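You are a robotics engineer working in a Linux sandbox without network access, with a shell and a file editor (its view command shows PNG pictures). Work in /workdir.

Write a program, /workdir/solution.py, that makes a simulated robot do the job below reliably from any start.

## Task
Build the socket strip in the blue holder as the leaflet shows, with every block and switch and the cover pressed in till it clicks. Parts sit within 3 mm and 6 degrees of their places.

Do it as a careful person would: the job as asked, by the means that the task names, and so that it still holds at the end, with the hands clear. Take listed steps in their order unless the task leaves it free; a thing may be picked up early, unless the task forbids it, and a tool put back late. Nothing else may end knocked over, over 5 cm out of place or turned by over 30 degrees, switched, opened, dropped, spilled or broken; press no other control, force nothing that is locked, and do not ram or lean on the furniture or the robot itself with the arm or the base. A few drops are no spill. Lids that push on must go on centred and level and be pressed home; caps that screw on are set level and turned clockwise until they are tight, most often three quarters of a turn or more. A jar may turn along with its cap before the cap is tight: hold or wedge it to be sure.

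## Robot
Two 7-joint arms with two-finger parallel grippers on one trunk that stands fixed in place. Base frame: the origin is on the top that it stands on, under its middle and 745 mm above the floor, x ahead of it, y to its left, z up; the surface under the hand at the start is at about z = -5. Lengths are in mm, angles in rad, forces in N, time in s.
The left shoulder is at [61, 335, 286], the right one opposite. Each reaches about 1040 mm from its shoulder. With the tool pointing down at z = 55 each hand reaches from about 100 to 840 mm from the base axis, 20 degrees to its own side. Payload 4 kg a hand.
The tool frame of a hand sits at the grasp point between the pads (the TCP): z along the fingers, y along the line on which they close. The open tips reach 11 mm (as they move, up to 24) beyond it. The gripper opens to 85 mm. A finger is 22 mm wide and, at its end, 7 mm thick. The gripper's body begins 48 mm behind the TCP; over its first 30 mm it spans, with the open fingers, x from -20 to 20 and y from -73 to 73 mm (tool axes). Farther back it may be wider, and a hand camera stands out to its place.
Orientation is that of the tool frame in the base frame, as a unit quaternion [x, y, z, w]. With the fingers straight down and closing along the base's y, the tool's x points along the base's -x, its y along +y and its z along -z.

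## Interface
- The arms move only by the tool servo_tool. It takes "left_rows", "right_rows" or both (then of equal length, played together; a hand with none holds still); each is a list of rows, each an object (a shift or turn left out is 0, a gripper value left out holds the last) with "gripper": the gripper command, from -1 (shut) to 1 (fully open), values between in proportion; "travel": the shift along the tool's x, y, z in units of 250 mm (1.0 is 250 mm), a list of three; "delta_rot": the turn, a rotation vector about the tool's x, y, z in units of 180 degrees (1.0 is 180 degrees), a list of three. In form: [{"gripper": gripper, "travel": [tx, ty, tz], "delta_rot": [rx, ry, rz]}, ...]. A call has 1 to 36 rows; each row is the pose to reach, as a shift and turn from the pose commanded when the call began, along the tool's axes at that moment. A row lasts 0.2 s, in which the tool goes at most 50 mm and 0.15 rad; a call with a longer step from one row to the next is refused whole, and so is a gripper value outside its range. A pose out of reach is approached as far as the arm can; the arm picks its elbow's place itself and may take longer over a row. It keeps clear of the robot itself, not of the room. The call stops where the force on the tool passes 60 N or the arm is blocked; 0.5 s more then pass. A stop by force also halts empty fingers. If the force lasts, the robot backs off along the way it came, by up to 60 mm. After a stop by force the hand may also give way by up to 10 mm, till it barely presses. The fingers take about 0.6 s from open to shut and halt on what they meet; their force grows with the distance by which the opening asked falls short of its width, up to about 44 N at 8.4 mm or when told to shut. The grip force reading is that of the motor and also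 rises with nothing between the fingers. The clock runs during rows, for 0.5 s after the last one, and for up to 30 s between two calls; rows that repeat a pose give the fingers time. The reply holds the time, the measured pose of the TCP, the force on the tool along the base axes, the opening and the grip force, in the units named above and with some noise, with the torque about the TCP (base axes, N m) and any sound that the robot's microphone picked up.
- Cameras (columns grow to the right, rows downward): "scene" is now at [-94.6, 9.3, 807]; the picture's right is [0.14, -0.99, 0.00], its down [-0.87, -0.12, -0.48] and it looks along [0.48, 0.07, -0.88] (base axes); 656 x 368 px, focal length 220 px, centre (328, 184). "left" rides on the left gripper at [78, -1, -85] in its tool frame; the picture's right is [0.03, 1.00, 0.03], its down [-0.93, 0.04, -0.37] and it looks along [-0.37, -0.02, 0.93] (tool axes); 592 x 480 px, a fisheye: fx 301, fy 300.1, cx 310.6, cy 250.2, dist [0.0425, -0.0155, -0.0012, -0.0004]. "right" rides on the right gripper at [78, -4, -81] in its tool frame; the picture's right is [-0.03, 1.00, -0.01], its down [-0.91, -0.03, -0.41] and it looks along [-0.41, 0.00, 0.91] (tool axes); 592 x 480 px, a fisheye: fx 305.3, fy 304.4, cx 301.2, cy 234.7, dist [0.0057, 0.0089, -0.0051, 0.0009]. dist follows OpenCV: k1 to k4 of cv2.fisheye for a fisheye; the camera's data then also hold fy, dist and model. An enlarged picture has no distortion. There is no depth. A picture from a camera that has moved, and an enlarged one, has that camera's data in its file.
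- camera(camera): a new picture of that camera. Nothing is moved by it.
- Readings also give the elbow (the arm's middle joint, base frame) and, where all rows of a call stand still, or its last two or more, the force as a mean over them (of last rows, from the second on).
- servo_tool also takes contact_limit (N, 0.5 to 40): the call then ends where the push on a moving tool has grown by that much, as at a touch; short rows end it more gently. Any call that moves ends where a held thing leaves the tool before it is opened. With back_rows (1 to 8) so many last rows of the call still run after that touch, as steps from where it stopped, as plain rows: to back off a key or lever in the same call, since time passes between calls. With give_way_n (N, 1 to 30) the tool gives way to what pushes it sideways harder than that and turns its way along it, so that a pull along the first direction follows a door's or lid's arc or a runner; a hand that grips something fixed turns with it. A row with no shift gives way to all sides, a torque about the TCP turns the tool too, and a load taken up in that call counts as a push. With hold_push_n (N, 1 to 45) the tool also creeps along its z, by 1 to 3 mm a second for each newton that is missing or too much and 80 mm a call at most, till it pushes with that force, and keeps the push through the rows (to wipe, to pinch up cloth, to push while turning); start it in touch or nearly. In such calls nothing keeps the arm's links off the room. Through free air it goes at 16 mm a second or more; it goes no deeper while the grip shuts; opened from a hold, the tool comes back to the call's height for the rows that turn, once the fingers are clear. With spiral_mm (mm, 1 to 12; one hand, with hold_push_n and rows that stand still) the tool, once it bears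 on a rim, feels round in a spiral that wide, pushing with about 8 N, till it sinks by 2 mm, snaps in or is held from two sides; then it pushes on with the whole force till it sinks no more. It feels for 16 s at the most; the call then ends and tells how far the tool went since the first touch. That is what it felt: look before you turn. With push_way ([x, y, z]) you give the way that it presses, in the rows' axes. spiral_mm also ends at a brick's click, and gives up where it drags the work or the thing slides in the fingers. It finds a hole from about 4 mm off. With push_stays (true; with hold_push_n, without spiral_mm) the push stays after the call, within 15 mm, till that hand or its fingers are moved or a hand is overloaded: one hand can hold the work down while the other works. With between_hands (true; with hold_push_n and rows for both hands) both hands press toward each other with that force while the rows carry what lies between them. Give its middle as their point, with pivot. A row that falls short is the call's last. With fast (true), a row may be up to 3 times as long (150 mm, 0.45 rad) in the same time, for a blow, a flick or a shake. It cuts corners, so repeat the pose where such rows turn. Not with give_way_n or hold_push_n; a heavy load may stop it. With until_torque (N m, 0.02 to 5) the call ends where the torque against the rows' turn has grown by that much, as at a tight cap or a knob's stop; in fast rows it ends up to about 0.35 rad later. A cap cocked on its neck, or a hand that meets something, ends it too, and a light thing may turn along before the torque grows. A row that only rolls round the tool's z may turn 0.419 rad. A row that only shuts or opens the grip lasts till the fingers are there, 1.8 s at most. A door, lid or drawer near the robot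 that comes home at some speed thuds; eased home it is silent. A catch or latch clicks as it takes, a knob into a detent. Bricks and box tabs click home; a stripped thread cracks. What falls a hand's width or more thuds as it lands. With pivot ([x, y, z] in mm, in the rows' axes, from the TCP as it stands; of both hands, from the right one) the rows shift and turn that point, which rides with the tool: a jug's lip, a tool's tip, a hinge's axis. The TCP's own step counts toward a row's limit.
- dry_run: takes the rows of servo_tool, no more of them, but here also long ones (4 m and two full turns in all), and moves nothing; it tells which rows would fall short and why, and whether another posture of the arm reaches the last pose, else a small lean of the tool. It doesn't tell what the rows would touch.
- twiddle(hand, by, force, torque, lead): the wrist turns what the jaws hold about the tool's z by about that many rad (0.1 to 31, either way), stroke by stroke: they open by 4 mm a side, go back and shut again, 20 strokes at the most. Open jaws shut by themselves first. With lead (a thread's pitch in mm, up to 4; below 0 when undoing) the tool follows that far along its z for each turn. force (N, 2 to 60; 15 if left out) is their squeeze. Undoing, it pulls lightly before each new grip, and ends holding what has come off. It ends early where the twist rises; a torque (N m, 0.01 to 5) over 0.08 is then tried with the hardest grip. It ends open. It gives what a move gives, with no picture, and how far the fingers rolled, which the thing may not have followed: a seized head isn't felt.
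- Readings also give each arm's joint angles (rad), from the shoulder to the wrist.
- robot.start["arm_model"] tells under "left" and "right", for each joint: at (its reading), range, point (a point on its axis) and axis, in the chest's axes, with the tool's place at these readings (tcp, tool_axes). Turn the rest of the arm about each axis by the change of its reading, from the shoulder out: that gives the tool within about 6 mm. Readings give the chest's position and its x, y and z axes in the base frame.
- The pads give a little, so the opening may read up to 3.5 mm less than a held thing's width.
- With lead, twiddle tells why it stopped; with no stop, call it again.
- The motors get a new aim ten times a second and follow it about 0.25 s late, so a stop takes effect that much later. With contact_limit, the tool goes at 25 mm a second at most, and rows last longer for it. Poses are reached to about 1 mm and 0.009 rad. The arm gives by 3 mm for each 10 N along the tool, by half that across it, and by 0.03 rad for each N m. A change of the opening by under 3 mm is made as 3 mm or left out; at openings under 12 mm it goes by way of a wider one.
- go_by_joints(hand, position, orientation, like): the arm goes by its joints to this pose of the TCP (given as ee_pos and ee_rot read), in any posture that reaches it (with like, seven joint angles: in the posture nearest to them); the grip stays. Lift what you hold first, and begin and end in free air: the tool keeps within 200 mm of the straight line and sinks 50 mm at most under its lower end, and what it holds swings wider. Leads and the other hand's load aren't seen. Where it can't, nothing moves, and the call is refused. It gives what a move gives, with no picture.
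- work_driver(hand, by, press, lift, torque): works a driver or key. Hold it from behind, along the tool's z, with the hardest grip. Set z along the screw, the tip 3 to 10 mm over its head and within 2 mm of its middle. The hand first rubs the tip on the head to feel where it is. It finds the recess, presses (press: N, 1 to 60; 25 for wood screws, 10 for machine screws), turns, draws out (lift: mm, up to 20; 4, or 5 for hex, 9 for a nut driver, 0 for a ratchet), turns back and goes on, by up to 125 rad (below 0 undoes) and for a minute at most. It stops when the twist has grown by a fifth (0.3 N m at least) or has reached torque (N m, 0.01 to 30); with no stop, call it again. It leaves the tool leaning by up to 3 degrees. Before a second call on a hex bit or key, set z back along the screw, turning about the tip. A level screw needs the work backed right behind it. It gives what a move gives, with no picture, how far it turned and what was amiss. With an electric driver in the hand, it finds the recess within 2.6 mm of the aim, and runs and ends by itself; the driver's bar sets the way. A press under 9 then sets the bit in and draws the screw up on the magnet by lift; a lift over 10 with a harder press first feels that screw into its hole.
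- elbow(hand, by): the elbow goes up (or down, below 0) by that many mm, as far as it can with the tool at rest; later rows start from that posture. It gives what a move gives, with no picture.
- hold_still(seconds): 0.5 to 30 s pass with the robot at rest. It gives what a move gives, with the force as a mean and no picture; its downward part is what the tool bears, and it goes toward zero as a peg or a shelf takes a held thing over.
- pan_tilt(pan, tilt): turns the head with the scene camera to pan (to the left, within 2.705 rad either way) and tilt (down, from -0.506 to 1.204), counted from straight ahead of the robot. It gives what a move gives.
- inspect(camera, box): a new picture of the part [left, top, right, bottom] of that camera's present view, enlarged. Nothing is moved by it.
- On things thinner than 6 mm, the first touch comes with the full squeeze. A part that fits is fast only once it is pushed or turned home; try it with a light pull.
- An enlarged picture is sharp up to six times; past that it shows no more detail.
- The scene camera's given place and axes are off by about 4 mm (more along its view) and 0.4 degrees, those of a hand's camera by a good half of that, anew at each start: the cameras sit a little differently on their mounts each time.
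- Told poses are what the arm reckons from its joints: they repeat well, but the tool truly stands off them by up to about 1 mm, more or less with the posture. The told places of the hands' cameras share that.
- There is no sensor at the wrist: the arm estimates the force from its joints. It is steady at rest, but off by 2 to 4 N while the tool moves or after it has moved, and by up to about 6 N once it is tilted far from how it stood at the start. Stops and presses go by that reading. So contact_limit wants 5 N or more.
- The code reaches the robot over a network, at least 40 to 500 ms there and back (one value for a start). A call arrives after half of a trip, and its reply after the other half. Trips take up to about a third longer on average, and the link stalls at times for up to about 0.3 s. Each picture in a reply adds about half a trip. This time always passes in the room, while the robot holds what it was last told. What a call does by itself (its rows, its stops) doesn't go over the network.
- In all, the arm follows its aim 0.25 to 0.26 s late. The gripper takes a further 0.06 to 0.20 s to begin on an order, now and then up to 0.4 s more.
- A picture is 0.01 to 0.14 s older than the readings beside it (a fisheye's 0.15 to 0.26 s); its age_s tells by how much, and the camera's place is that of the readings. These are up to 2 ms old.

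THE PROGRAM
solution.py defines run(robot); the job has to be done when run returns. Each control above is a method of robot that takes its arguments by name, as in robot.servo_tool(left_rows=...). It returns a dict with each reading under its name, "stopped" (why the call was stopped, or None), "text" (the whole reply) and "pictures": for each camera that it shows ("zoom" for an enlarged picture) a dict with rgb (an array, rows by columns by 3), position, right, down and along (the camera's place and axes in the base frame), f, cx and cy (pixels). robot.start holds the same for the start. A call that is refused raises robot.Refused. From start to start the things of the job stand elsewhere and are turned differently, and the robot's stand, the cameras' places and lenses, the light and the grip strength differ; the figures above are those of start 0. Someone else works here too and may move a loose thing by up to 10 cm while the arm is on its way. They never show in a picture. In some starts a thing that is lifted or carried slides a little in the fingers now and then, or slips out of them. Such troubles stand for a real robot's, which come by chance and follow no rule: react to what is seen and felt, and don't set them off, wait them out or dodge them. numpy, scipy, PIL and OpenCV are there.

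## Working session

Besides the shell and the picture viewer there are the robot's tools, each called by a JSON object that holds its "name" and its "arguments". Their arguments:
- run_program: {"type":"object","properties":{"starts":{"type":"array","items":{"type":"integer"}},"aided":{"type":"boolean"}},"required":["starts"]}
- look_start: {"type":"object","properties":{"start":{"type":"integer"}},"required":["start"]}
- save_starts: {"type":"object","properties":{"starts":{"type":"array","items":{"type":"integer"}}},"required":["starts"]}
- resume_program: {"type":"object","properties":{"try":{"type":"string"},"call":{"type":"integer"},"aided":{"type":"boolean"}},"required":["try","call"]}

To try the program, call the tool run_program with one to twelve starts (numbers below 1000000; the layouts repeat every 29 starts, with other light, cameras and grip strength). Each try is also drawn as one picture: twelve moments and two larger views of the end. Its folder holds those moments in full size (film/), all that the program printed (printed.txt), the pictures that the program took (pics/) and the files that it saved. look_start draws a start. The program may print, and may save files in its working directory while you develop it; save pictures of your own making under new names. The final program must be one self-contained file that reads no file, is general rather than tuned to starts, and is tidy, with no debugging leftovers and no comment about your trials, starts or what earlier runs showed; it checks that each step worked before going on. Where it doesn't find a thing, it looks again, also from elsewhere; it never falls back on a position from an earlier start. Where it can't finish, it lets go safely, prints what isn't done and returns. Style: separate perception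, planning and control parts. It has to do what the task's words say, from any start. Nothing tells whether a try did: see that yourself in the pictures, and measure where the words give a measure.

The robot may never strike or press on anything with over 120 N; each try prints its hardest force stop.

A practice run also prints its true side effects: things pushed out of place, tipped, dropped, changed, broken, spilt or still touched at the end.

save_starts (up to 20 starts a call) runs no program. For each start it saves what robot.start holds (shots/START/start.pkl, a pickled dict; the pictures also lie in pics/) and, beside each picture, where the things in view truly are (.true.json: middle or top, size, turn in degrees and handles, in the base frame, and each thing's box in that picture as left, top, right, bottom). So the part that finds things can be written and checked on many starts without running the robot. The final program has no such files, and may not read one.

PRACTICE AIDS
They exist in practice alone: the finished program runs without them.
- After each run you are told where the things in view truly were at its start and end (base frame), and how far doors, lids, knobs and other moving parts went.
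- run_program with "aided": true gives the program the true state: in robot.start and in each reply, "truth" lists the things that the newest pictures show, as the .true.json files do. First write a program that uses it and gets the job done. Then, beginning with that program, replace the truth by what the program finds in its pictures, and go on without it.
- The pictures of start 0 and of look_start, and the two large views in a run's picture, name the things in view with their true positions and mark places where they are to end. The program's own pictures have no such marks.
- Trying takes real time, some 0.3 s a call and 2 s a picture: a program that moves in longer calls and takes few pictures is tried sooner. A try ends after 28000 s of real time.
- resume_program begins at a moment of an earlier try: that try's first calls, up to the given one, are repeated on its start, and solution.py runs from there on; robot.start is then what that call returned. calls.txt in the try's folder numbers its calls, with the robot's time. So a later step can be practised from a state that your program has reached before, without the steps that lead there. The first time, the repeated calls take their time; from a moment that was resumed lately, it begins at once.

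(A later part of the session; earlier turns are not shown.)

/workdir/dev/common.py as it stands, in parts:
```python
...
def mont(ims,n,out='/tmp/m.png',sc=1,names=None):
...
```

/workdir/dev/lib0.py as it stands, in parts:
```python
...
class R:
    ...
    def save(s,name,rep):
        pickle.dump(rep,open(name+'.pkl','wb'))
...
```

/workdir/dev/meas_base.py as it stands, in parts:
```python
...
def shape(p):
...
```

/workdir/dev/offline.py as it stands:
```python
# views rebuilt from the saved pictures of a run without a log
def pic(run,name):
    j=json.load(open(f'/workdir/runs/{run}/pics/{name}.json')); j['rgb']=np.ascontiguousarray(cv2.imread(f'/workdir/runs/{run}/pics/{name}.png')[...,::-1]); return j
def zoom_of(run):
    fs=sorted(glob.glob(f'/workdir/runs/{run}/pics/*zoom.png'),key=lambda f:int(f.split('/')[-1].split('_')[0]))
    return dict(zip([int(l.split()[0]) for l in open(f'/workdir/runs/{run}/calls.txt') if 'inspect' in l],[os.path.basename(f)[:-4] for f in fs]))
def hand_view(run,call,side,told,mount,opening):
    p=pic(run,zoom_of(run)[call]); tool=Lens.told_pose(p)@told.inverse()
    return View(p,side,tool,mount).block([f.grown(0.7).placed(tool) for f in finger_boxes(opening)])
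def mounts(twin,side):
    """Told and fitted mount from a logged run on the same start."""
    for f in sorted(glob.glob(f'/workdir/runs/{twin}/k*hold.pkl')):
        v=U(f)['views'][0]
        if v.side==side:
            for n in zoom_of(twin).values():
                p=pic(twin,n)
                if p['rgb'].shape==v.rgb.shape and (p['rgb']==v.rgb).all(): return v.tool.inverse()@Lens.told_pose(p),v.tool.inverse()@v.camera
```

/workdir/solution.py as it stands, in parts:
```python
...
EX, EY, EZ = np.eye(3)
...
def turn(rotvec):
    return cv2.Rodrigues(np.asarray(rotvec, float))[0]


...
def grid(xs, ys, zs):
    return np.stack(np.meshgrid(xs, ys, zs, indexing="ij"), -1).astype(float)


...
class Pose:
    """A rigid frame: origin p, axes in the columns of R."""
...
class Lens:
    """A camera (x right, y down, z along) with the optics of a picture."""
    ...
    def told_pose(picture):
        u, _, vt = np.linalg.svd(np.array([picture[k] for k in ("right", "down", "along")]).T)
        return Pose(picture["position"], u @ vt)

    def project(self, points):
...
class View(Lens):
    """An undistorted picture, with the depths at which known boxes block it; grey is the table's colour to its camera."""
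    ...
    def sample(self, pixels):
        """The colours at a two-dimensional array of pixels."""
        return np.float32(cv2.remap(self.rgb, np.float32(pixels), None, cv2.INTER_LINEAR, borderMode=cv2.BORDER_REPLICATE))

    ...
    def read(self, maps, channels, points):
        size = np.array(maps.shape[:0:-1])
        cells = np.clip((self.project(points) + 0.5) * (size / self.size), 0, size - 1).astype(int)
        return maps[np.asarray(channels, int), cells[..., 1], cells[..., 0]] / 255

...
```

{"name": "run_program", "arguments": {"starts": [204,205,206,207,208,209,210,211,212,213,214,215]}}

```text
start 204: the program ran to its end; ended at 1582 s after 984 calls; force stops 0; side effects: none; picture: runs/078_start204/film.png
truly, at the start (base frame, mm): brass contact rail middle [243.0, 428.0, 8.0], turned -84.0 degrees; brass contact rail middle [278.0, 432.0, 8.0], turned -84.0 degrees; mains connector middle [237.0, -13.0, 5.0], turned -63.0 degrees; fuse carrier middle [171.0, -132.0, 0.0], turned 11.0 degrees; overload breaker middle [391.0, -10.0, 3.0], turned -178.0 degrees; pilot lamp middle [200.0, 73.0, 0.0], turned 57.0 degrees; red rocker switch middle [75.0, 69.0, 1.0], turned 137.0 degrees; outlet block middle [294.0, 199.0, 11.0], turned -149.0 degrees; yellow rocker switch middle [445.0, -68.0, 1.0], turned 169.0 degrees; outlet block middle [356.0, 61.0, 11.0], turned 96.0 degrees; green rocker switch middle [274.0, 244.0, 1.0], turned -159.0 degrees; outlet block middle [550.0, -79.0, 11.0], turned 176.0 degrees; blue rocker switch middle [181.0, 161.0, 1.0], turned -27.0 degrees; outlet block middle [290.0, 74.0, 11.0], turned -91.0 degrees; charger block middle [292.0, 657.0, 4.0], turned 26.0 degrees; socket strip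 cover middle [354.0, 411.0, 10.0], turned -80.0 degrees
truly, at the end (base frame, mm): brass contact rail middle [197.0, 423.0, 12.0], turned -84.0 degrees; brass contact rail middle [151.0, 419.0, 12.0], turned -84.0 degrees; mains connector middle [157.0, 590.0, 19.0], turned -84.0 degrees; fuse carrier middle [159.0, 567.0, 19.0], turned 97.0 degrees; overload breaker middle [161.0, 547.0, 21.0], turned 96.0 degrees; pilot lamp middle [163.0, 527.0, 19.0], turned -84.0 degrees; red rocker switch middle [165.0, 509.0, 21.0], turned 96.0 degrees; outlet block middle [168.0, 477.0, 19.0], turned -84.0 degrees; yellow rocker switch middle [171.0, 445.0, 21.0], turned -84.0 degrees; outlet block middle [175.0, 414.0, 20.0], turned 97.0 degrees; green rocker switch middle [178.0, 382.0, 21.0], turned 96.0 degrees; outlet block middle [188.0, 287.0, 20.0], turned 96.0 degrees; blue rocker switch middle [184.0, 318.0, 21.0], turned 96.0 degrees; outlet block middle [181.0, 350.0, 19.0], turned -84.0 degrees; charger block middle [191.0, 252.0, 19.0], turned -84.0 degrees; socket strip cover middle [174.0, 421.0, 19.0], turned -84.0 degrees
The socket strip is built.

start 205: the program ran to its end; ended at 2265 s after 1236 calls; force stops 0; side effects: none; picture: runs/078_start205/film.png
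truly, at the start (base frame, mm): brass contact rail middle [335.0, 375.0, 5.0], turned -95.0 degrees; brass contact rail middle [369.0, 372.0, 5.0], turned -95.0 degrees; mains connector middle [259.0, 12.0, 2.0], turned 93.0 degrees; fuse carrier middle [201.0, 99.0, -3.0], turned 175.0 degrees; overload breaker middle [431.0, -59.0, 0.0], turned -179.0 degrees; pilot lamp middle [143.0, -86.0, -3.0], turned -152.0 degrees; red rocker switch middle [325.0, -101.0, -1.0], turned -99.0 degrees; outlet block middle [502.0, 401.0, 8.0], turned -8.0 degrees; yellow rocker switch middle [376.0, 110.0, -1.0], turned 105.0 degrees; outlet block middle [19.0, 145.0, 8.0], turned -100.0 degrees; green rocker switch middle [312.0, 83.0, -1.0], turned 38.0 degrees; outlet block middle [459.0, -216.0, 8.0], turned 100.0 degrees; blue rocker switch middle [462.0, 14.0, -1.0], turned 50.0 degrees; outlet block middle [427.0, 147.0, 8.0], turned -51.0 degrees; charger block middle [531.0, -95.0, 1.0], turned 138.0 degrees; socket strip cover middle [426.0, 387.0, 8.0], turned -92.0 degrees
truly, at the end (base frame, mm): brass contact rail middle [287.0, 379.0, 9.0], turned -95.0 degrees; brass contact rail middle [242.0, 382.0, 9.0], turned -95.0 degrees; mains connector middle [279.0, 548.0, 17.0], turned 86.0 degrees; overload breaker middle [275.0, 506.0, 18.0], turned -94.0 degrees; outlet block middle [264.0, 372.0, 17.0], turned 86.0 degrees; yellow rocker switch middle [267.0, 404.0, 19.0], turned -94.0 degrees; outlet block middle [254.0, 245.0, 17.0], turned -95.0 degrees; green rocker switch middle [262.0, 340.0, 18.0], turned -95.0 degrees; outlet block middle [259.0, 309.0, 17.0], turned 85.0 degrees; blue rocker switch middle [256.0, 277.0, 18.0], turned 86.0 degrees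; outlet block middle [269.0, 436.0, 17.0], turned -95.0 degrees; charger block middle [251.0, 211.0, 17.0], turned 86.0 degrees; socket strip cover middle [265.0, 380.0, 16.0], turned -95.0 degrees; red glazed pot middle [233.0, -506.0, 13.0], turned -74.0 degrees; green banded branch middle [243.0, -348.0, 29.0], turned 133.0 degrees; blue banded branch middle [330.0, -362.0, 29.0], turned 60.0 degrees
Trying again: the left arm fell short: stopped (left hand): the held thing left the tool; the commanded pose is now the measured one.
Trying again: the left arm fell short: stopped (left hand): the held thing left the tool; the commanded pose is now the measured one.
Trying again: the fingers missed the outlet.
The socket strip is built.

start 206: the program ran to its end; ended at 2612 s after 1210 calls; force stops 0; side effects: none; picture: runs/078_start206/film.png
truly, at the start (base frame, mm): brass contact rail middle [344.0, 375.0, 14.0], turned -90.0 degrees; brass contact rail middle [379.0, 375.0, 14.0], turned -90.0 degrees; mains connector middle [314.0, 63.0, 11.0], turned -177.0 degrees; fuse carrier middle [125.0, 259.0, 6.0], turned 95.0 degrees; overload breaker middle [329.0, -5.0, 9.0], turned -92.0 degrees; pilot lamp middle [189.0, 211.0, 6.0], turned -130.0 degrees; red rocker switch middle [415.0, 179.0, 7.0], turned 42.0 degrees; outlet block middle [349.0, 592.0, 17.0], turned -36.0 degrees; yellow rocker switch middle [465.0, 34.0, 7.0], turned 62.0 degrees; outlet block middle [107.0, 77.0, 17.0], turned -179.0 degrees; green rocker switch middle [410.0, 122.0, 7.0], turned -162.0 degrees; outlet block middle [473.0, -236.0, 17.0], turned -148.0 degrees; blue rocker switch middle [197.0, 109.0, 7.0], turned -113.0 degrees; outlet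 block middle [247.0, -1.0, 17.0], turned -82.0 degrees; charger block middle [331.0, 140.0, 10.0], turned -144.0 degrees; socket strip cover middle [466.0, 411.0, 16.0], turned -96.0 degrees
truly, at the end (base frame, mm): brass contact rail middle [297.0, 375.0, 18.0], turned -90.0 degrees; brass contact rail middle [252.0, 375.0, 18.0], turned 90.0 degrees; mains connector middle [275.0, 544.0, 25.0], turned 90.0 degrees; fuse carrier middle [275.0, 522.0, 25.0], turned -91.0 degrees; overload breaker middle [275.0, 502.0, 27.0], turned 90.0 degrees; pilot lamp middle [275.0, 482.0, 25.0], turned 90.0 degrees; red rocker switch middle [275.0, 463.0, 27.0], turned 90.0 degrees; outlet block middle [274.0, 240.0, 26.0], turned 90.0 degrees; yellow rocker switch middle [275.0, 399.0, 27.0], turned -90.0 degrees; outlet block middle [274.0, 367.0, 25.0], turned -90.0 degrees; green rocker switch middle [274.0, 335.0, 27.0], turned 90.0 degrees; outlet block middle [275.0, 431.0, 26.0], turned 90.0 degrees; blue rocker switch middle [274.0, 271.0, 27.0], turned -90.0 degrees; outlet block middle [274.0, 303.0, 25.0], turned -90.0 degrees; charger block middle [274.0, 205.0, 25.0], turned 90.0 degrees; socket strip cover middle [275.0, 375.0, 25.0], turned -90.0 degrees
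Trying again: the left arm fell short: stopped (left hand): the held thing left the tool; the commanded pose is now the measured one.
Trying again: the left arm fell short: stopped in row 4 (left hand): the held thing left the tool; the commanded pose is now the measured one.
Trying again: the left arm fell short: stopped (left hand): the held thing left the tool; the commanded pose is now the measured one.
Trying again: the left arm fell short: stopped in row 5 (left hand): the held thing left the tool; the commanded pose is now the measured one.
The socket strip is built.

start 207: the program ran to its end; ended at 1951 s after 1027 calls; force stops 0; side effects: none; picture: runs/078_start207/film.png
truly, at the start (base frame, mm): brass contact rail middle [316.0, 274.0, 9.0], turned -86.0 degrees; brass contact rail middle [350.0, 276.0, 9.0], turned -86.0 degrees; mains connector middle [299.0, -8.0, 6.0], turned -29.0 degrees; fuse carrier middle [143.0, -50.0, 1.0], turned -112.0 degrees; overload breaker middle [154.0, 20.0, 4.0], turned -7.0 degrees; pilot lamp middle [110.0, 60.0, 1.0], turned -129.0 degrees; red rocker switch middle [255.0, -27.0, 2.0], turned -59.0 degrees; outlet block middle [156.0, 470.0, 12.0], turned 123.0 degrees; yellow rocker switch middle [249.0, -234.0, 2.0], turned 159.0 degrees; outlet block middle [405.0, 10.0, 12.0], turned -140.0 degrees; green rocker switch middle [324.0, 60.0, 2.0], turned 108.0 degrees; outlet block middle [164.0, -164.0, 12.0], turned 2.0 degrees; blue rocker switch middle [279.0, -186.0, 2.0], turned 69.0 degrees; outlet block middle [405.0, -190.0, 12.0], turned 66.0 degrees; charger block middle [348.0, -44.0, 5.0], turned 2.0 degrees; socket strip cover middle [414.0, 247.0, 11.0], turned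 -88.0 degrees
truly, at the end (base frame, mm): brass contact rail middle [223.0, 268.0, 13.0], turned -86.0 degrees; brass contact rail middle [268.0, 271.0, 13.0], turned -86.0 degrees; mains connector middle [235.0, 434.0, 20.0], turned -86.0 degrees; outlet block middle [254.0, 137.0, 20.0], turned 94.0 degrees; yellow rocker switch middle [244.0, 293.0, 21.0], turned 95.0 degrees; outlet block middle [242.0, 324.0, 20.0], turned -86.0 degrees; green rocker switch middle [248.0, 230.0, 21.0], turned -86.0 degrees; outlet block middle [246.0, 261.0, 20.0], turned 94.0 degrees; blue rocker switch middle [252.0, 168.0, 21.0], turned 94.0 degrees; outlet block middle [250.0, 199.0, 20.0], turned -86.0 degrees; charger block middle [257.0, 103.0, 20.0], turned 94.0 degrees; socket strip cover middle [246.0, 269.0, 19.0], turned -86.0 degrees; green banded branch middle [326.0, -459.0, 37.0], turned 142.0 degrees; red glazed pot middle [367.0, -649.0, 17.0], turned -89.0 degrees; blue banded branch middle [425.0, -460.0, 38.0], turned 69.0 degrees; red banded branch middle [318.0, -335.0, 38.0], turned -58.0 degrees
Trying again: the fingers missed the mains.
The socket strip is built.

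start 208: the program ran to its end; ended at 1783 s after 1005 calls; force stops 0; side effects: none; picture: runs/078_start208/film.png
truly, at the start (base frame, mm): brass contact rail middle [333.0, 110.0, 5.0], turned -92.0 degrees; brass contact rail middle [367.0, 109.0, 5.0], turned -92.0 degrees; mains connector middle [245.0, -212.0, 2.0], turned 100.0 degrees; fuse carrier middle [478.0, -402.0, -3.0], turned -38.0 degrees; overload breaker middle [133.0, -195.0, 0.0], turned 131.0 degrees; pilot lamp middle [485.0, -340.0, -3.0], turned 179.0 degrees; red rocker switch middle [130.0, -80.0, -2.0], turned -91.0 degrees; outlet block middle [364.0, 316.0, 8.0], turned 2.0 degrees; yellow rocker switch middle [374.0, -302.0, -2.0], turned 16.0 degrees; outlet block middle [339.0, -259.0, 8.0], turned -130.0 degrees; green rocker switch middle [203.0, -137.0, -2.0], turned 18.0 degrees; outlet block middle [345.0, -185.0, 8.0], turned 11.0 degrees; blue rocker switch middle [450.0, -193.0, -2.0], turned -157.0 degrees; outlet block middle [457.0, -243.0, 8.0], turned 179.0 degrees; charger block middle [269.0, -302.0, 1.0], turned 85.0 degrees; socket strip cover middle [444.0, 84.0, 8.0], turned -89.0 degrees
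truly, at the end (base frame, mm): brass contact rail middle [240.0, 114.0, 9.0], turned -92.0 degrees; brass contact rail middle [286.0, 113.0, 9.0], turned -92.0 degrees; mains connector middle [269.0, 282.0, 16.0], turned 88.0 degrees; fuse carrier middle [268.0, 260.0, 16.0], turned -91.0 degrees; overload breaker middle [268.0, 240.0, 18.0], turned 88.0 degrees; pilot lamp middle [267.0, 220.0, 16.0], turned -2.0 degrees; red rocker switch middle [266.0, 201.0, 18.0], turned 88.0 degrees; outlet block middle [260.0, 42.0, 17.0], turned -92.0 degrees; yellow rocker switch middle [264.0, 137.0, 18.0], turned -92.0 degrees; outlet block middle [263.0, 105.0, 16.0], turned -92.0 degrees; green rocker switch middle [261.0, 73.0, 18.0], turned 88.0 degrees; outlet block middle [265.0, 169.0, 16.0], turned 88.0 degrees; blue rocker switch middle [259.0, 10.0, 18.0], turned 88.0 degrees; outlet block middle [258.0, -22.0, 16.0], turned 88.0 degrees; charger block middle [257.0, -57.0, 16.0], turned -92.0 degrees; socket strip cover middle [263.0, 113.0, 16.0], turned -92.0 degrees
The socket strip is built.

start 209: the program ran to its end; ended at 1885 s after 1027 calls; force stops 0; side effects: none; picture: runs/078_start209/film.png
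truly, at the start (base frame, mm): brass contact rail middle [250.0, 303.0, 6.0], turned -85.0 degrees; brass contact rail middle [284.0, 306.0, 6.0], turned -85.0 degrees; mains connector middle [360.0, -111.0, 3.0], turned -114.0 degrees; fuse carrier middle [381.0, -2.0, -2.0], turned 96.0 degrees; overload breaker middle [311.0, 134.0, 1.0], turned 90.0 degrees; pilot lamp middle [193.0, 26.0, -2.0], turned -141.0 degrees; red rocker switch middle [330.0, 79.0, -1.0], turned -54.0 degrees; outlet block middle [59.0, 116.0, 9.0], turned -34.0 degrees; yellow rocker switch middle [240.0, -52.0, -1.0], turned -64.0 degrees; outlet block middle [134.0, -205.0, 9.0], turned 23.0 degrees; green rocker switch middle [387.0, 70.0, -1.0], turned 173.0 degrees; outlet block middle [272.0, 29.0, 9.0], turned 84.0 degrees; blue rocker switch middle [116.0, 135.0, -1.0], turned -25.0 degrees; outlet block middle [183.0, -76.0, 9.0], turned 178.0 degrees; charger block middle [262.0, 494.0, 2.0], turned -150.0 degrees; socket strip cover middle [381.0, 329.0, 9.0], turned 89.0 degrees
truly, at the end (base frame, mm): brass contact rail middle [158.0, 294.0, 10.0], turned -85.0 degrees; brass contact rail middle [202.0, 298.0, 10.0], turned -85.0 degrees; mains connector middle [165.0, 461.0, 17.0], turned 95.0 degrees; fuse carrier middle [167.0, 439.0, 17.0], turned -85.0 degrees; overload breaker middle [169.0, 420.0, 19.0], turned 95.0 degrees; pilot lamp middle [171.0, 400.0, 17.0], turned 95.0 degrees; red rocker switch middle [172.0, 382.0, 19.0], turned -86.0 degrees; outlet block middle [192.0, 164.0, 17.0], turned -85.0 degrees; yellow rocker switch middle [178.0, 320.0, 19.0], turned 95.0 degrees; outlet block middle [175.0, 351.0, 17.0], turned -85.0 degrees; green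 rocker switch middle [184.0, 258.0, 18.0], turned -85.0 degrees; outlet block middle [181.0, 289.0, 17.0], turned -85.0 degrees; blue rocker switch middle [189.0, 195.0, 19.0], turned -85.0 degrees; outlet block middle [186.0, 226.0, 17.0], turned -85.0 degrees; charger block middle [195.0, 131.0, 17.0], turned 95.0 degrees; socket strip cover middle [180.0, 296.0, 17.0], turned -85.0 degrees
The socket strip is built.

start 210: the program ran to its end; ended at 2144 s after 1223 calls; force stops 0; side effects: none; picture: runs/078_start210/film.png
truly, at the start (base frame, mm): brass contact rail middle [318.0, 167.0, 11.0], turned -93.0 degrees; brass contact rail middle [350.0, 166.0, 11.0], turned -93.0 degrees; mains connector middle [442.0, -109.0, 8.0], turned -178.0 degrees; fuse carrier middle [473.0, 9.0, 4.0], turned 73.0 degrees; overload breaker middle [167.0, -31.0, 6.0], turned 22.0 degrees; pilot lamp middle [494.0, 133.0, 4.0], turned -92.0 degrees; red rocker switch middle [229.0, -252.0, 5.0], turned -122.0 degrees; outlet block middle [378.0, 372.0, 14.0], turned -108.0 degrees; yellow rocker switch middle [265.0, -79.0, 5.0], turned -18.0 degrees; outlet block middle [357.0, -174.0, 14.0], turned 105.0 degrees; green rocker switch middle [315.0, -66.0, 5.0], turned -56.0 degrees; outlet block middle [48.0, -152.0, 14.0], turned -109.0 degrees; blue rocker switch middle [147.0, -114.0, 5.0], turned 129.0 degrees; outlet block middle [349.0, -249.0, 14.0], turned -69.0 degrees; charger block middle [58.0, -244.0, 7.0], turned -69.0 degrees; socket strip cover middle [402.0, 152.0, 14.0], turned -91.0 degrees
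truly, at the end (base frame, mm): brass contact rail middle [226.0, 172.0, 15.0], turned -93.0 degrees; brass contact rail middle [267.0, 170.0, 15.0], turned -93.0 degrees; mains connector middle [255.0, 325.0, 22.0], turned 87.0 degrees; fuse carrier middle [254.0, 305.0, 21.0], turned 87.0 degrees; overload breaker middle [253.0, 286.0, 23.0], turned 87.0 degrees; pilot lamp middle [252.0, 268.0, 22.0], turned -93.0 degrees; red rocker switch middle [251.0, 251.0, 23.0], turned -93.0 degrees; outlet block middle [249.0, 222.0, 21.0], turned 87.0 degrees; yellow rocker switch middle [248.0, 193.0, 23.0], turned -93.0 degrees; outlet block middle [246.0, 164.0, 21.0], turned -93.0 degrees; green rocker switch middle [245.0, 134.0, 23.0], turned 87.0 degrees; outlet block middle [240.0, 47.0, 21.0], turned -93.0 degrees; blue rocker switch middle [242.0, 76.0, 23.0], turned 87.0 degrees; outlet block middle [243.0, 105.0, 21.0], turned -93.0 degrees; charger block middle [239.0, 16.0, 21.0], turned -93.0 degrees; socket strip cover middle [247.0, 171.0, 21.0], turned -93.0 degrees
Trying again: the fingers missed the fuse.
Trying again: the right arm fell short: stopped (right hand): the held thing left the tool; the commanded pose is now the measured one.
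Trying again: the left arm fell short: stopped in row 5 (left hand): the held thing left the tool; the commanded pose is now the measured one.
Trying again: the left arm fell short: stopped in row 5 (left hand): the held thing left the tool; the commanded pose is now the measured one.
The socket strip is built.

start 211: the program ran to its end; ended at 1835 s after 1094 calls; force stops 0; side effects: none; picture: runs/078_start211/film.png
truly, at the start (base frame, mm): brass contact rail middle [299.0, 250.0, 7.0], turned -94.0 degrees; brass contact rail middle [331.0, 248.0, 7.0], turned -94.0 degrees; mains connector middle [157.0, -152.0, 4.0], turned 134.0 degrees; fuse carrier middle [80.0, -106.0, 0.0], turned -34.0 degrees; overload breaker middle [195.0, -43.0, 3.0], turned 21.0 degrees; pilot lamp middle [204.0, 34.0, 0.0], turned -23.0 degrees; red rocker switch middle [487.0, -170.0, 1.0], turned 26.0 degrees; outlet block middle [214.0, 492.0, 10.0], turned -115.0 degrees; yellow rocker switch middle [124.0, -250.0, 1.0], turned -94.0 degrees; outlet block middle [356.0, 10.0, 10.0], turned 55.0 degrees; green rocker switch middle [104.0, 48.0, 1.0], turned 101.0 degrees; outlet block middle [283.0, -14.0, 10.0], turned 178.0 degrees; blue rocker switch middle [310.0, -92.0, 1.0], turned 11.0 degrees; outlet block middle [284.0, -163.0, 10.0], turned 113.0 degrees; charger block middle [354.0, -190.0, 3.0], turned -123.0 degrees; socket strip cover middle [420.0, 235.0, 10.0], turned -98.0 degrees
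truly, at the end (base frame, mm): brass contact rail middle [207.0, 257.0, 11.0], turned -94.0 degrees; brass contact rail middle [249.0, 254.0, 11.0], turned -94.0 degrees; mains connector middle [240.0, 411.0, 18.0], turned -94.0 degrees; fuse carrier middle [238.0, 391.0, 18.0], turned -94.0 degrees; overload breaker middle [237.0, 372.0, 19.0], turned 85.0 degrees; pilot lamp middle [235.0, 354.0, 18.0], turned 86.0 degrees; red rocker switch middle [234.0, 337.0, 19.0], turned -94.0 degrees; outlet block middle [224.0, 190.0, 18.0], turned 86.0 degrees; yellow rocker switch middle [230.0, 278.0, 19.0], turned 86.0 degrees; outlet block middle [219.0, 131.0, 18.0], turned 86.0 degrees; green rocker switch middle [226.0, 219.0, 19.0], turned -94.0 degrees; outlet block middle [232.0, 307.0, 18.0], turned -94.0 degrees; blue rocker switch middle [221.0, 160.0, 19.0], turned -94.0 degrees; outlet block middle [228.0, 248.0, 18.0], turned 86.0 degrees; charger block middle [217.0, 99.0, 18.0], turned -94.0 degrees; socket strip cover middle [228.0, 256.0, 17.0], turned -94.0 degrees
Trying again: the right arm fell short: stopped (right hand): the held thing left the tool; the commanded pose is now the measured one.
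Trying again: the left arm fell short: stopped (left hand): the held thing left the tool; the commanded pose is now the measured one.
The socket strip is built.

start 212: the program ran to its end; ended at 2131 s after 1188 calls; force stops 0; side effects: none; picture: runs/078_start212/film.png
truly, at the start (base frame, mm): brass contact rail middle [307.0, 239.0, 7.0], turned -84.0 degrees; brass contact rail middle [341.0, 243.0, 7.0], turned -84.0 degrees; mains connector middle [374.0, -10.0, 4.0], turned 154.0 degrees; fuse carrier middle [203.0, -43.0, -1.0], turned -124.0 degrees; overload breaker middle [72.0, -154.0, 2.0], turned -107.0 degrees; pilot lamp middle [154.0, 16.0, -1.0], turned 87.0 degrees; red rocker switch middle [264.0, -240.0, 1.0], turned 24.0 degrees; outlet block middle [312.0, 431.0, 10.0], turned 8.0 degrees; yellow rocker switch middle [262.0, -126.0, 1.0], turned -146.0 degrees; outlet block middle [461.0, -111.0, 10.0], turned 99.0 degrees; green rocker switch middle [437.0, 12.0, 1.0], turned -28.0 degrees; outlet block middle [398.0, -105.0, 10.0], turned 170.0 degrees; blue rocker switch middle [401.0, -175.0, 1.0], turned -122.0 degrees; outlet block middle [426.0, -233.0, 10.0], turned -23.0 degrees; charger block middle [322.0, -92.0, 3.0], turned 50.0 degrees; socket strip cover middle [422.0, 235.0, 10.0], turned -91.0 degrees
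truly, at the end (base frame, mm): brass contact rail middle [261.0, 235.0, 11.0], turned -84.0 degrees; brass contact rail middle [215.0, 230.0, 11.0], turned -84.0 degrees; mains connector middle [220.0, 400.0, 19.0], turned -83.0 degrees; fuse carrier middle [222.0, 377.0, 19.0], turned 96.0 degrees; overload breaker middle [224.0, 358.0, 20.0], turned 96.0 degrees; pilot lamp middle [227.0, 337.0, 19.0], turned 96.0 degrees; red rocker switch middle [229.0, 319.0, 20.0], turned -84.0 degrees; outlet block middle [232.0, 287.0, 19.0], turned 96.0 degrees; yellow rocker switch middle [235.0, 255.0, 20.0], turned 96.0 degrees; outlet block middle [252.0, 97.0, 19.0], turned 96.0 degrees; green rocker switch middle [242.0, 192.0, 20.0], turned -83.0 degrees; outlet block middle [239.0, 224.0, 19.0], turned -84.0 degrees; blue rocker switch middle [249.0, 128.0, 20.0], turned 96.0 degrees; outlet block middle [245.0, 160.0, 19.0], turned -84.0 degrees; charger block middle [255.0, 62.0, 19.0], turned -84.0 degrees; socket strip cover middle [238.0, 231.0, 18.0], turned -84.0 degrees
Trying again: the left arm fell short: stopped in row 5 (left hand): the held thing left the tool; the commanded pose is now the measured one.
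Trying again: the left arm fell short: stopped (left hand): the held thing left the tool; the commanded pose is now the measured one.
Trying again: the fingers missed the outlet.
The socket strip is built.

start 213: the program ran to its end; ended at 1737 s after 1047 calls; force stops 0; side effects: none; picture: runs/078_start213/film.png
truly, at the start (base frame, mm): brass contact rail middle [355.0, 378.0, 4.0], turned -95.0 degrees; brass contact rail middle [386.0, 375.0, 4.0], turned -95.0 degrees; mains connector middle [486.0, 607.0, 1.0], turned 168.0 degrees; fuse carrier middle [212.0, -124.0, -3.0], turned -5.0 degrees; overload breaker middle [352.0, 126.0, -1.0], turned 135.0 degrees; pilot lamp middle [318.0, 71.0, -3.0], turned -145.0 degrees; red rocker switch middle [283.0, 19.0, -2.0], turned -87.0 degrees; outlet block middle [394.0, 194.0, 7.0], turned -38.0 degrees; yellow rocker switch middle [260.0, 165.0, -2.0], turned -5.0 degrees; outlet block middle [228.0, 12.0, 7.0], turned -88.0 degrees; green rocker switch middle [204.0, 71.0, -2.0], turned 110.0 degrees; outlet block middle [141.0, -55.0, 7.0], turned -159.0 degrees; blue rocker switch middle [254.0, -74.0, -2.0], turned -121.0 degrees; outlet block middle [364.0, 31.0, 7.0], turned 48.0 degrees; charger block middle [400.0, 107.0, 0.0], turned -136.0 degrees; socket strip cover middle [478.0, 376.0, 6.0], turned -89.0 degrees
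truly, at the end (base frame, mm): brass contact rail middle [305.0, 383.0, 8.0], turned -95.0 degrees; brass contact rail middle [263.0, 387.0, 8.0], turned 85.0 degrees; mains connector middle [298.0, 537.0, 14.0], turned -96.0 degrees; fuse carrier middle [296.0, 517.0, 14.0], turned -95.0 degrees; overload breaker middle [294.0, 499.0, 16.0], turned -95.0 degrees; pilot lamp middle [292.0, 481.0, 14.0], turned -95.0 degrees; red rocker switch middle [291.0, 464.0, 16.0], turned -95.0 degrees; outlet block middle [273.0, 262.0, 14.0], turned -95.0 degrees; yellow rocker switch middle [286.0, 406.0, 16.0], turned -95.0 degrees; outlet block middle [288.0, 435.0, 14.0], turned 85.0 degrees; green rocker switch middle [281.0, 348.0, 16.0], turned 85.0 degrees; outlet block middle [278.0, 319.0, 14.0], turned -95.0 degrees; blue rocker switch middle [276.0, 290.0, 15.0], turned -95.0 degrees; outlet block middle [283.0, 377.0, 14.0], turned 85.0 degrees; charger block middle [270.0, 230.0, 14.0], turned 85.0 degrees; socket strip cover middle [284.0, 384.0, 14.0], turned -95.0 degrees
Trying again: no room to put the green switch in.
The socket strip is built.

start 214: the program ran to its end; ended at 2022 s after 1113 calls; force stops 0; side effects: none; picture: runs/078_start214/film.png
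truly, at the start (base frame, mm): brass contact rail middle [340.0, 177.0, 7.0], turned -94.0 degrees; brass contact rail middle [374.0, 175.0, 7.0], turned -94.0 degrees; mains connector middle [171.0, -45.0, 4.0], turned -57.0 degrees; fuse carrier middle [403.0, -27.0, -1.0], turned 93.0 degrees; overload breaker middle [174.0, -355.0, 2.0], turned 21.0 degrees; pilot lamp middle [401.0, -102.0, -1.0], turned -87.0 degrees; red rocker switch middle [378.0, -228.0, 0.0], turned 92.0 degrees; outlet block middle [343.0, 382.0, 10.0], turned 100.0 degrees; yellow rocker switch middle [354.0, -316.0, 0.0], turned -50.0 degrees; outlet block middle [229.0, -114.0, 10.0], turned -150.0 degrees; green rocker switch middle [553.0, -265.0, 0.0], turned -15.0 degrees; outlet block middle [429.0, -203.0, 10.0], turned 163.0 degrees; blue rocker switch middle [512.0, -340.0, 0.0], turned -23.0 degrees; outlet block middle [67.0, -122.0, 10.0], turned 22.0 degrees; charger block middle [225.0, -270.0, 3.0], turned 89.0 degrees; socket strip cover middle [460.0, 230.0, 9.0], turned -93.0 degrees
truly, at the end (base frame, mm): brass contact rail middle [293.0, 180.0, 11.0], turned -94.0 degrees; brass contact rail middle [247.0, 183.0, 11.0], turned -93.0 degrees; mains connector middle [280.0, 348.0, 18.0], turned 86.0 degrees; fuse carrier middle [279.0, 326.0, 18.0], turned 87.0 degrees; overload breaker middle [278.0, 306.0, 19.0], turned -93.0 degrees; pilot lamp middle [276.0, 287.0, 18.0], turned -93.0 degrees; red rocker switch middle [275.0, 268.0, 19.0], turned 87.0 degrees; outlet block middle [262.0, 48.0, 18.0], turned 87.0 degrees; yellow rocker switch middle [271.0, 206.0, 20.0], turned -94.0 degrees; outlet block middle [273.0, 237.0, 18.0], turned 87.0 degrees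; green rocker switch middle [268.0, 143.0, 19.0], turned 86.0 degrees; outlet block middle [266.0, 111.0, 18.0], turned 86.0 degrees; blue rocker switch middle [264.0, 80.0, 19.0], turned 86.0 degrees; outlet block middle [269.0, 174.0, 18.0], turned 87.0 degrees; charger block middle [260.0, 14.0, 18.0], turned -93.0 degrees; socket strip cover middle [270.0, 182.0, 17.0], turned -93.0 degrees
Trying again: the left arm fell short: stopped (left hand): the held thing left the tool; the commanded pose is now the measured one.
The socket strip is built.

start 215: the program ran to its end; ended at 1593 s after 984 calls; force stops 0; side effects: none; picture: runs/078_start215/film.png
truly, at the start (base frame, mm): brass contact rail middle [331.0, 282.0, 7.0], turned -88.0 degrees; brass contact rail middle [364.0, 284.0, 7.0], turned -88.0 degrees; mains connector middle [333.0, 453.0, 4.0], turned -176.0 degrees; fuse carrier middle [316.0, -37.0, -1.0], turned 83.0 degrees; overload breaker middle [130.0, 69.0, 2.0], turned -57.0 degrees; pilot lamp middle [488.0, -168.0, -1.0], turned 6.0 degrees; red rocker switch middle [214.0, -164.0, 1.0], turned 177.0 degrees; outlet block middle [481.0, -21.0, 10.0], turned -121.0 degrees; yellow rocker switch middle [292.0, -110.0, 1.0], turned -158.0 degrees; outlet block middle [63.0, 136.0, 10.0], turned 5.0 degrees; green rocker switch middle [307.0, 26.0, 1.0], turned 44.0 degrees; outlet block middle [489.0, -97.0, 10.0], turned 2.0 degrees; blue rocker switch middle [438.0, 61.0, 1.0], turned 11.0 degrees; outlet block middle [224.0, -11.0, 10.0], turned 167.0 degrees; charger block middle [125.0, -134.0, 3.0], turned 74.0 degrees; socket strip cover middle [465.0, 280.0, 9.0], turned -84.0 degrees
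truly, at the end (base frame, mm): brass contact rail middle [239.0, 278.0, 11.0], turned -88.0 degrees; brass contact rail middle [283.0, 280.0, 11.0], turned -88.0 degrees; mains connector middle [255.0, 440.0, 18.0], turned 93.0 degrees; pilot lamp middle [257.0, 380.0, 18.0], turned 93.0 degrees; outlet block middle [264.0, 211.0, 18.0], turned -87.0 degrees; outlet block middle [259.0, 332.0, 18.0], turned -87.0 degrees; green rocker switch middle [263.0, 241.0, 19.0], turned 92.0 degrees; outlet block middle [267.0, 151.0, 18.0], turned 92.0 degrees; blue rocker switch middle [266.0, 181.0, 19.0], turned -88.0 degrees; outlet block middle [262.0, 272.0, 18.0], turned -88.0 degrees; charger block middle [268.0, 118.0, 18.0], turned 92.0 degrees; socket strip cover middle [261.0, 279.0, 17.0], turned -88.0 degrees; green banded branch middle [323.0, -450.0, 35.0], turned 140.0 degrees; red glazed pot middle [343.0, -697.0, 17.0], turned -89.0 degrees; blue banded branch middle [420.0, -454.0, 36.0], turned 67.0 degrees; red banded branch middle [318.0, -325.0, 36.0], turned -60.0 degrees
The socket strip is built.
```

```bash
cd /workdir && python - <<'E'
exec(open('/workdir/dev/common.py').read())
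exec(open('/workdir/dev/offline.py').read())
C={204:(174,421,19,-84),205:(265,380,16,-95),206:(275,375,25,-90),207:(246,269,19,-86),208:(263,113,16,-92),209:(180,296,17,-85),210:(247,171,21,-93),211:(228,256,17,-94),212:(238,231,18,-84),213:(284,384,14,-95),214:(270,182,17,-93),215:(261,279,17,-88)}
rows=[]
for s,(x,y,z,a) in C.items():
    run=f'078_start{s}'; names=list(zoom_of(run).values())[-6:]
    P=Pose((x,y,z+17),turn(EZ*np.radians(a)))(grid(np.arange(-195,195,.25),np.arange(17,-17,-.25),[0])[:,:,0].transpose(1,0,2))
    out=np.zeros(P.shape,np.uint8); best=np.full(P.shape[:2],1e9)
    last=Lens.told_pose(pic(run,names[-1])).p
    for n in names:
        p=pic(run,n)
        if np.linalg.norm(Lens.told_pose(p).p-last)>3: continue
        v=View(p,'left',Pose(),Lens.told_pose(p)); px=v.project(P); d=np.abs(px/v.size-.5).max(-1); m=(d<.5)&(d<best)
        out[m]=v.sample(px)[m]; best[m]=d[m]
    rows.append(out)
mont(rows,1,names=list(C))
from PIL import Image, ImageDraw
M = Image.new('RGB', (3*600, 4*330))
for k, s in enumerate(C):
    im = Image.open(f'runs/078_start{s}/film.png').convert('RGB').crop((1020, 470, 1170, 552)).resize((600, 330), Image.LANCZOS)
    ImageDraw.Draw(im).text((5, 5), str(s), fill=(255, 255, 0)); M.paste(im, (k % 3*600, k//3*330))
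M.save('/tmp/ends.png')
E
cat runs/078_*/printed.txt | sed 's/.*held thing left.*/slip/; s/missed the .*/missed/' | sort | uniq -c; grep -l "held thing" runs/078_*/printed.txt | wc -l; md5sum solution.py runs/078_start204/solution.py
```

```text
     12 The socket strip is built.
      1 Trying again: no room to put the green switch in.
      4 Trying again: the fingers missed
     14 slip
6
7404251192006c919af9625d09ca4b4e  solution.py
7404251192006c919af9625d09ca4b4e  runs/078_start204/solution.py
```

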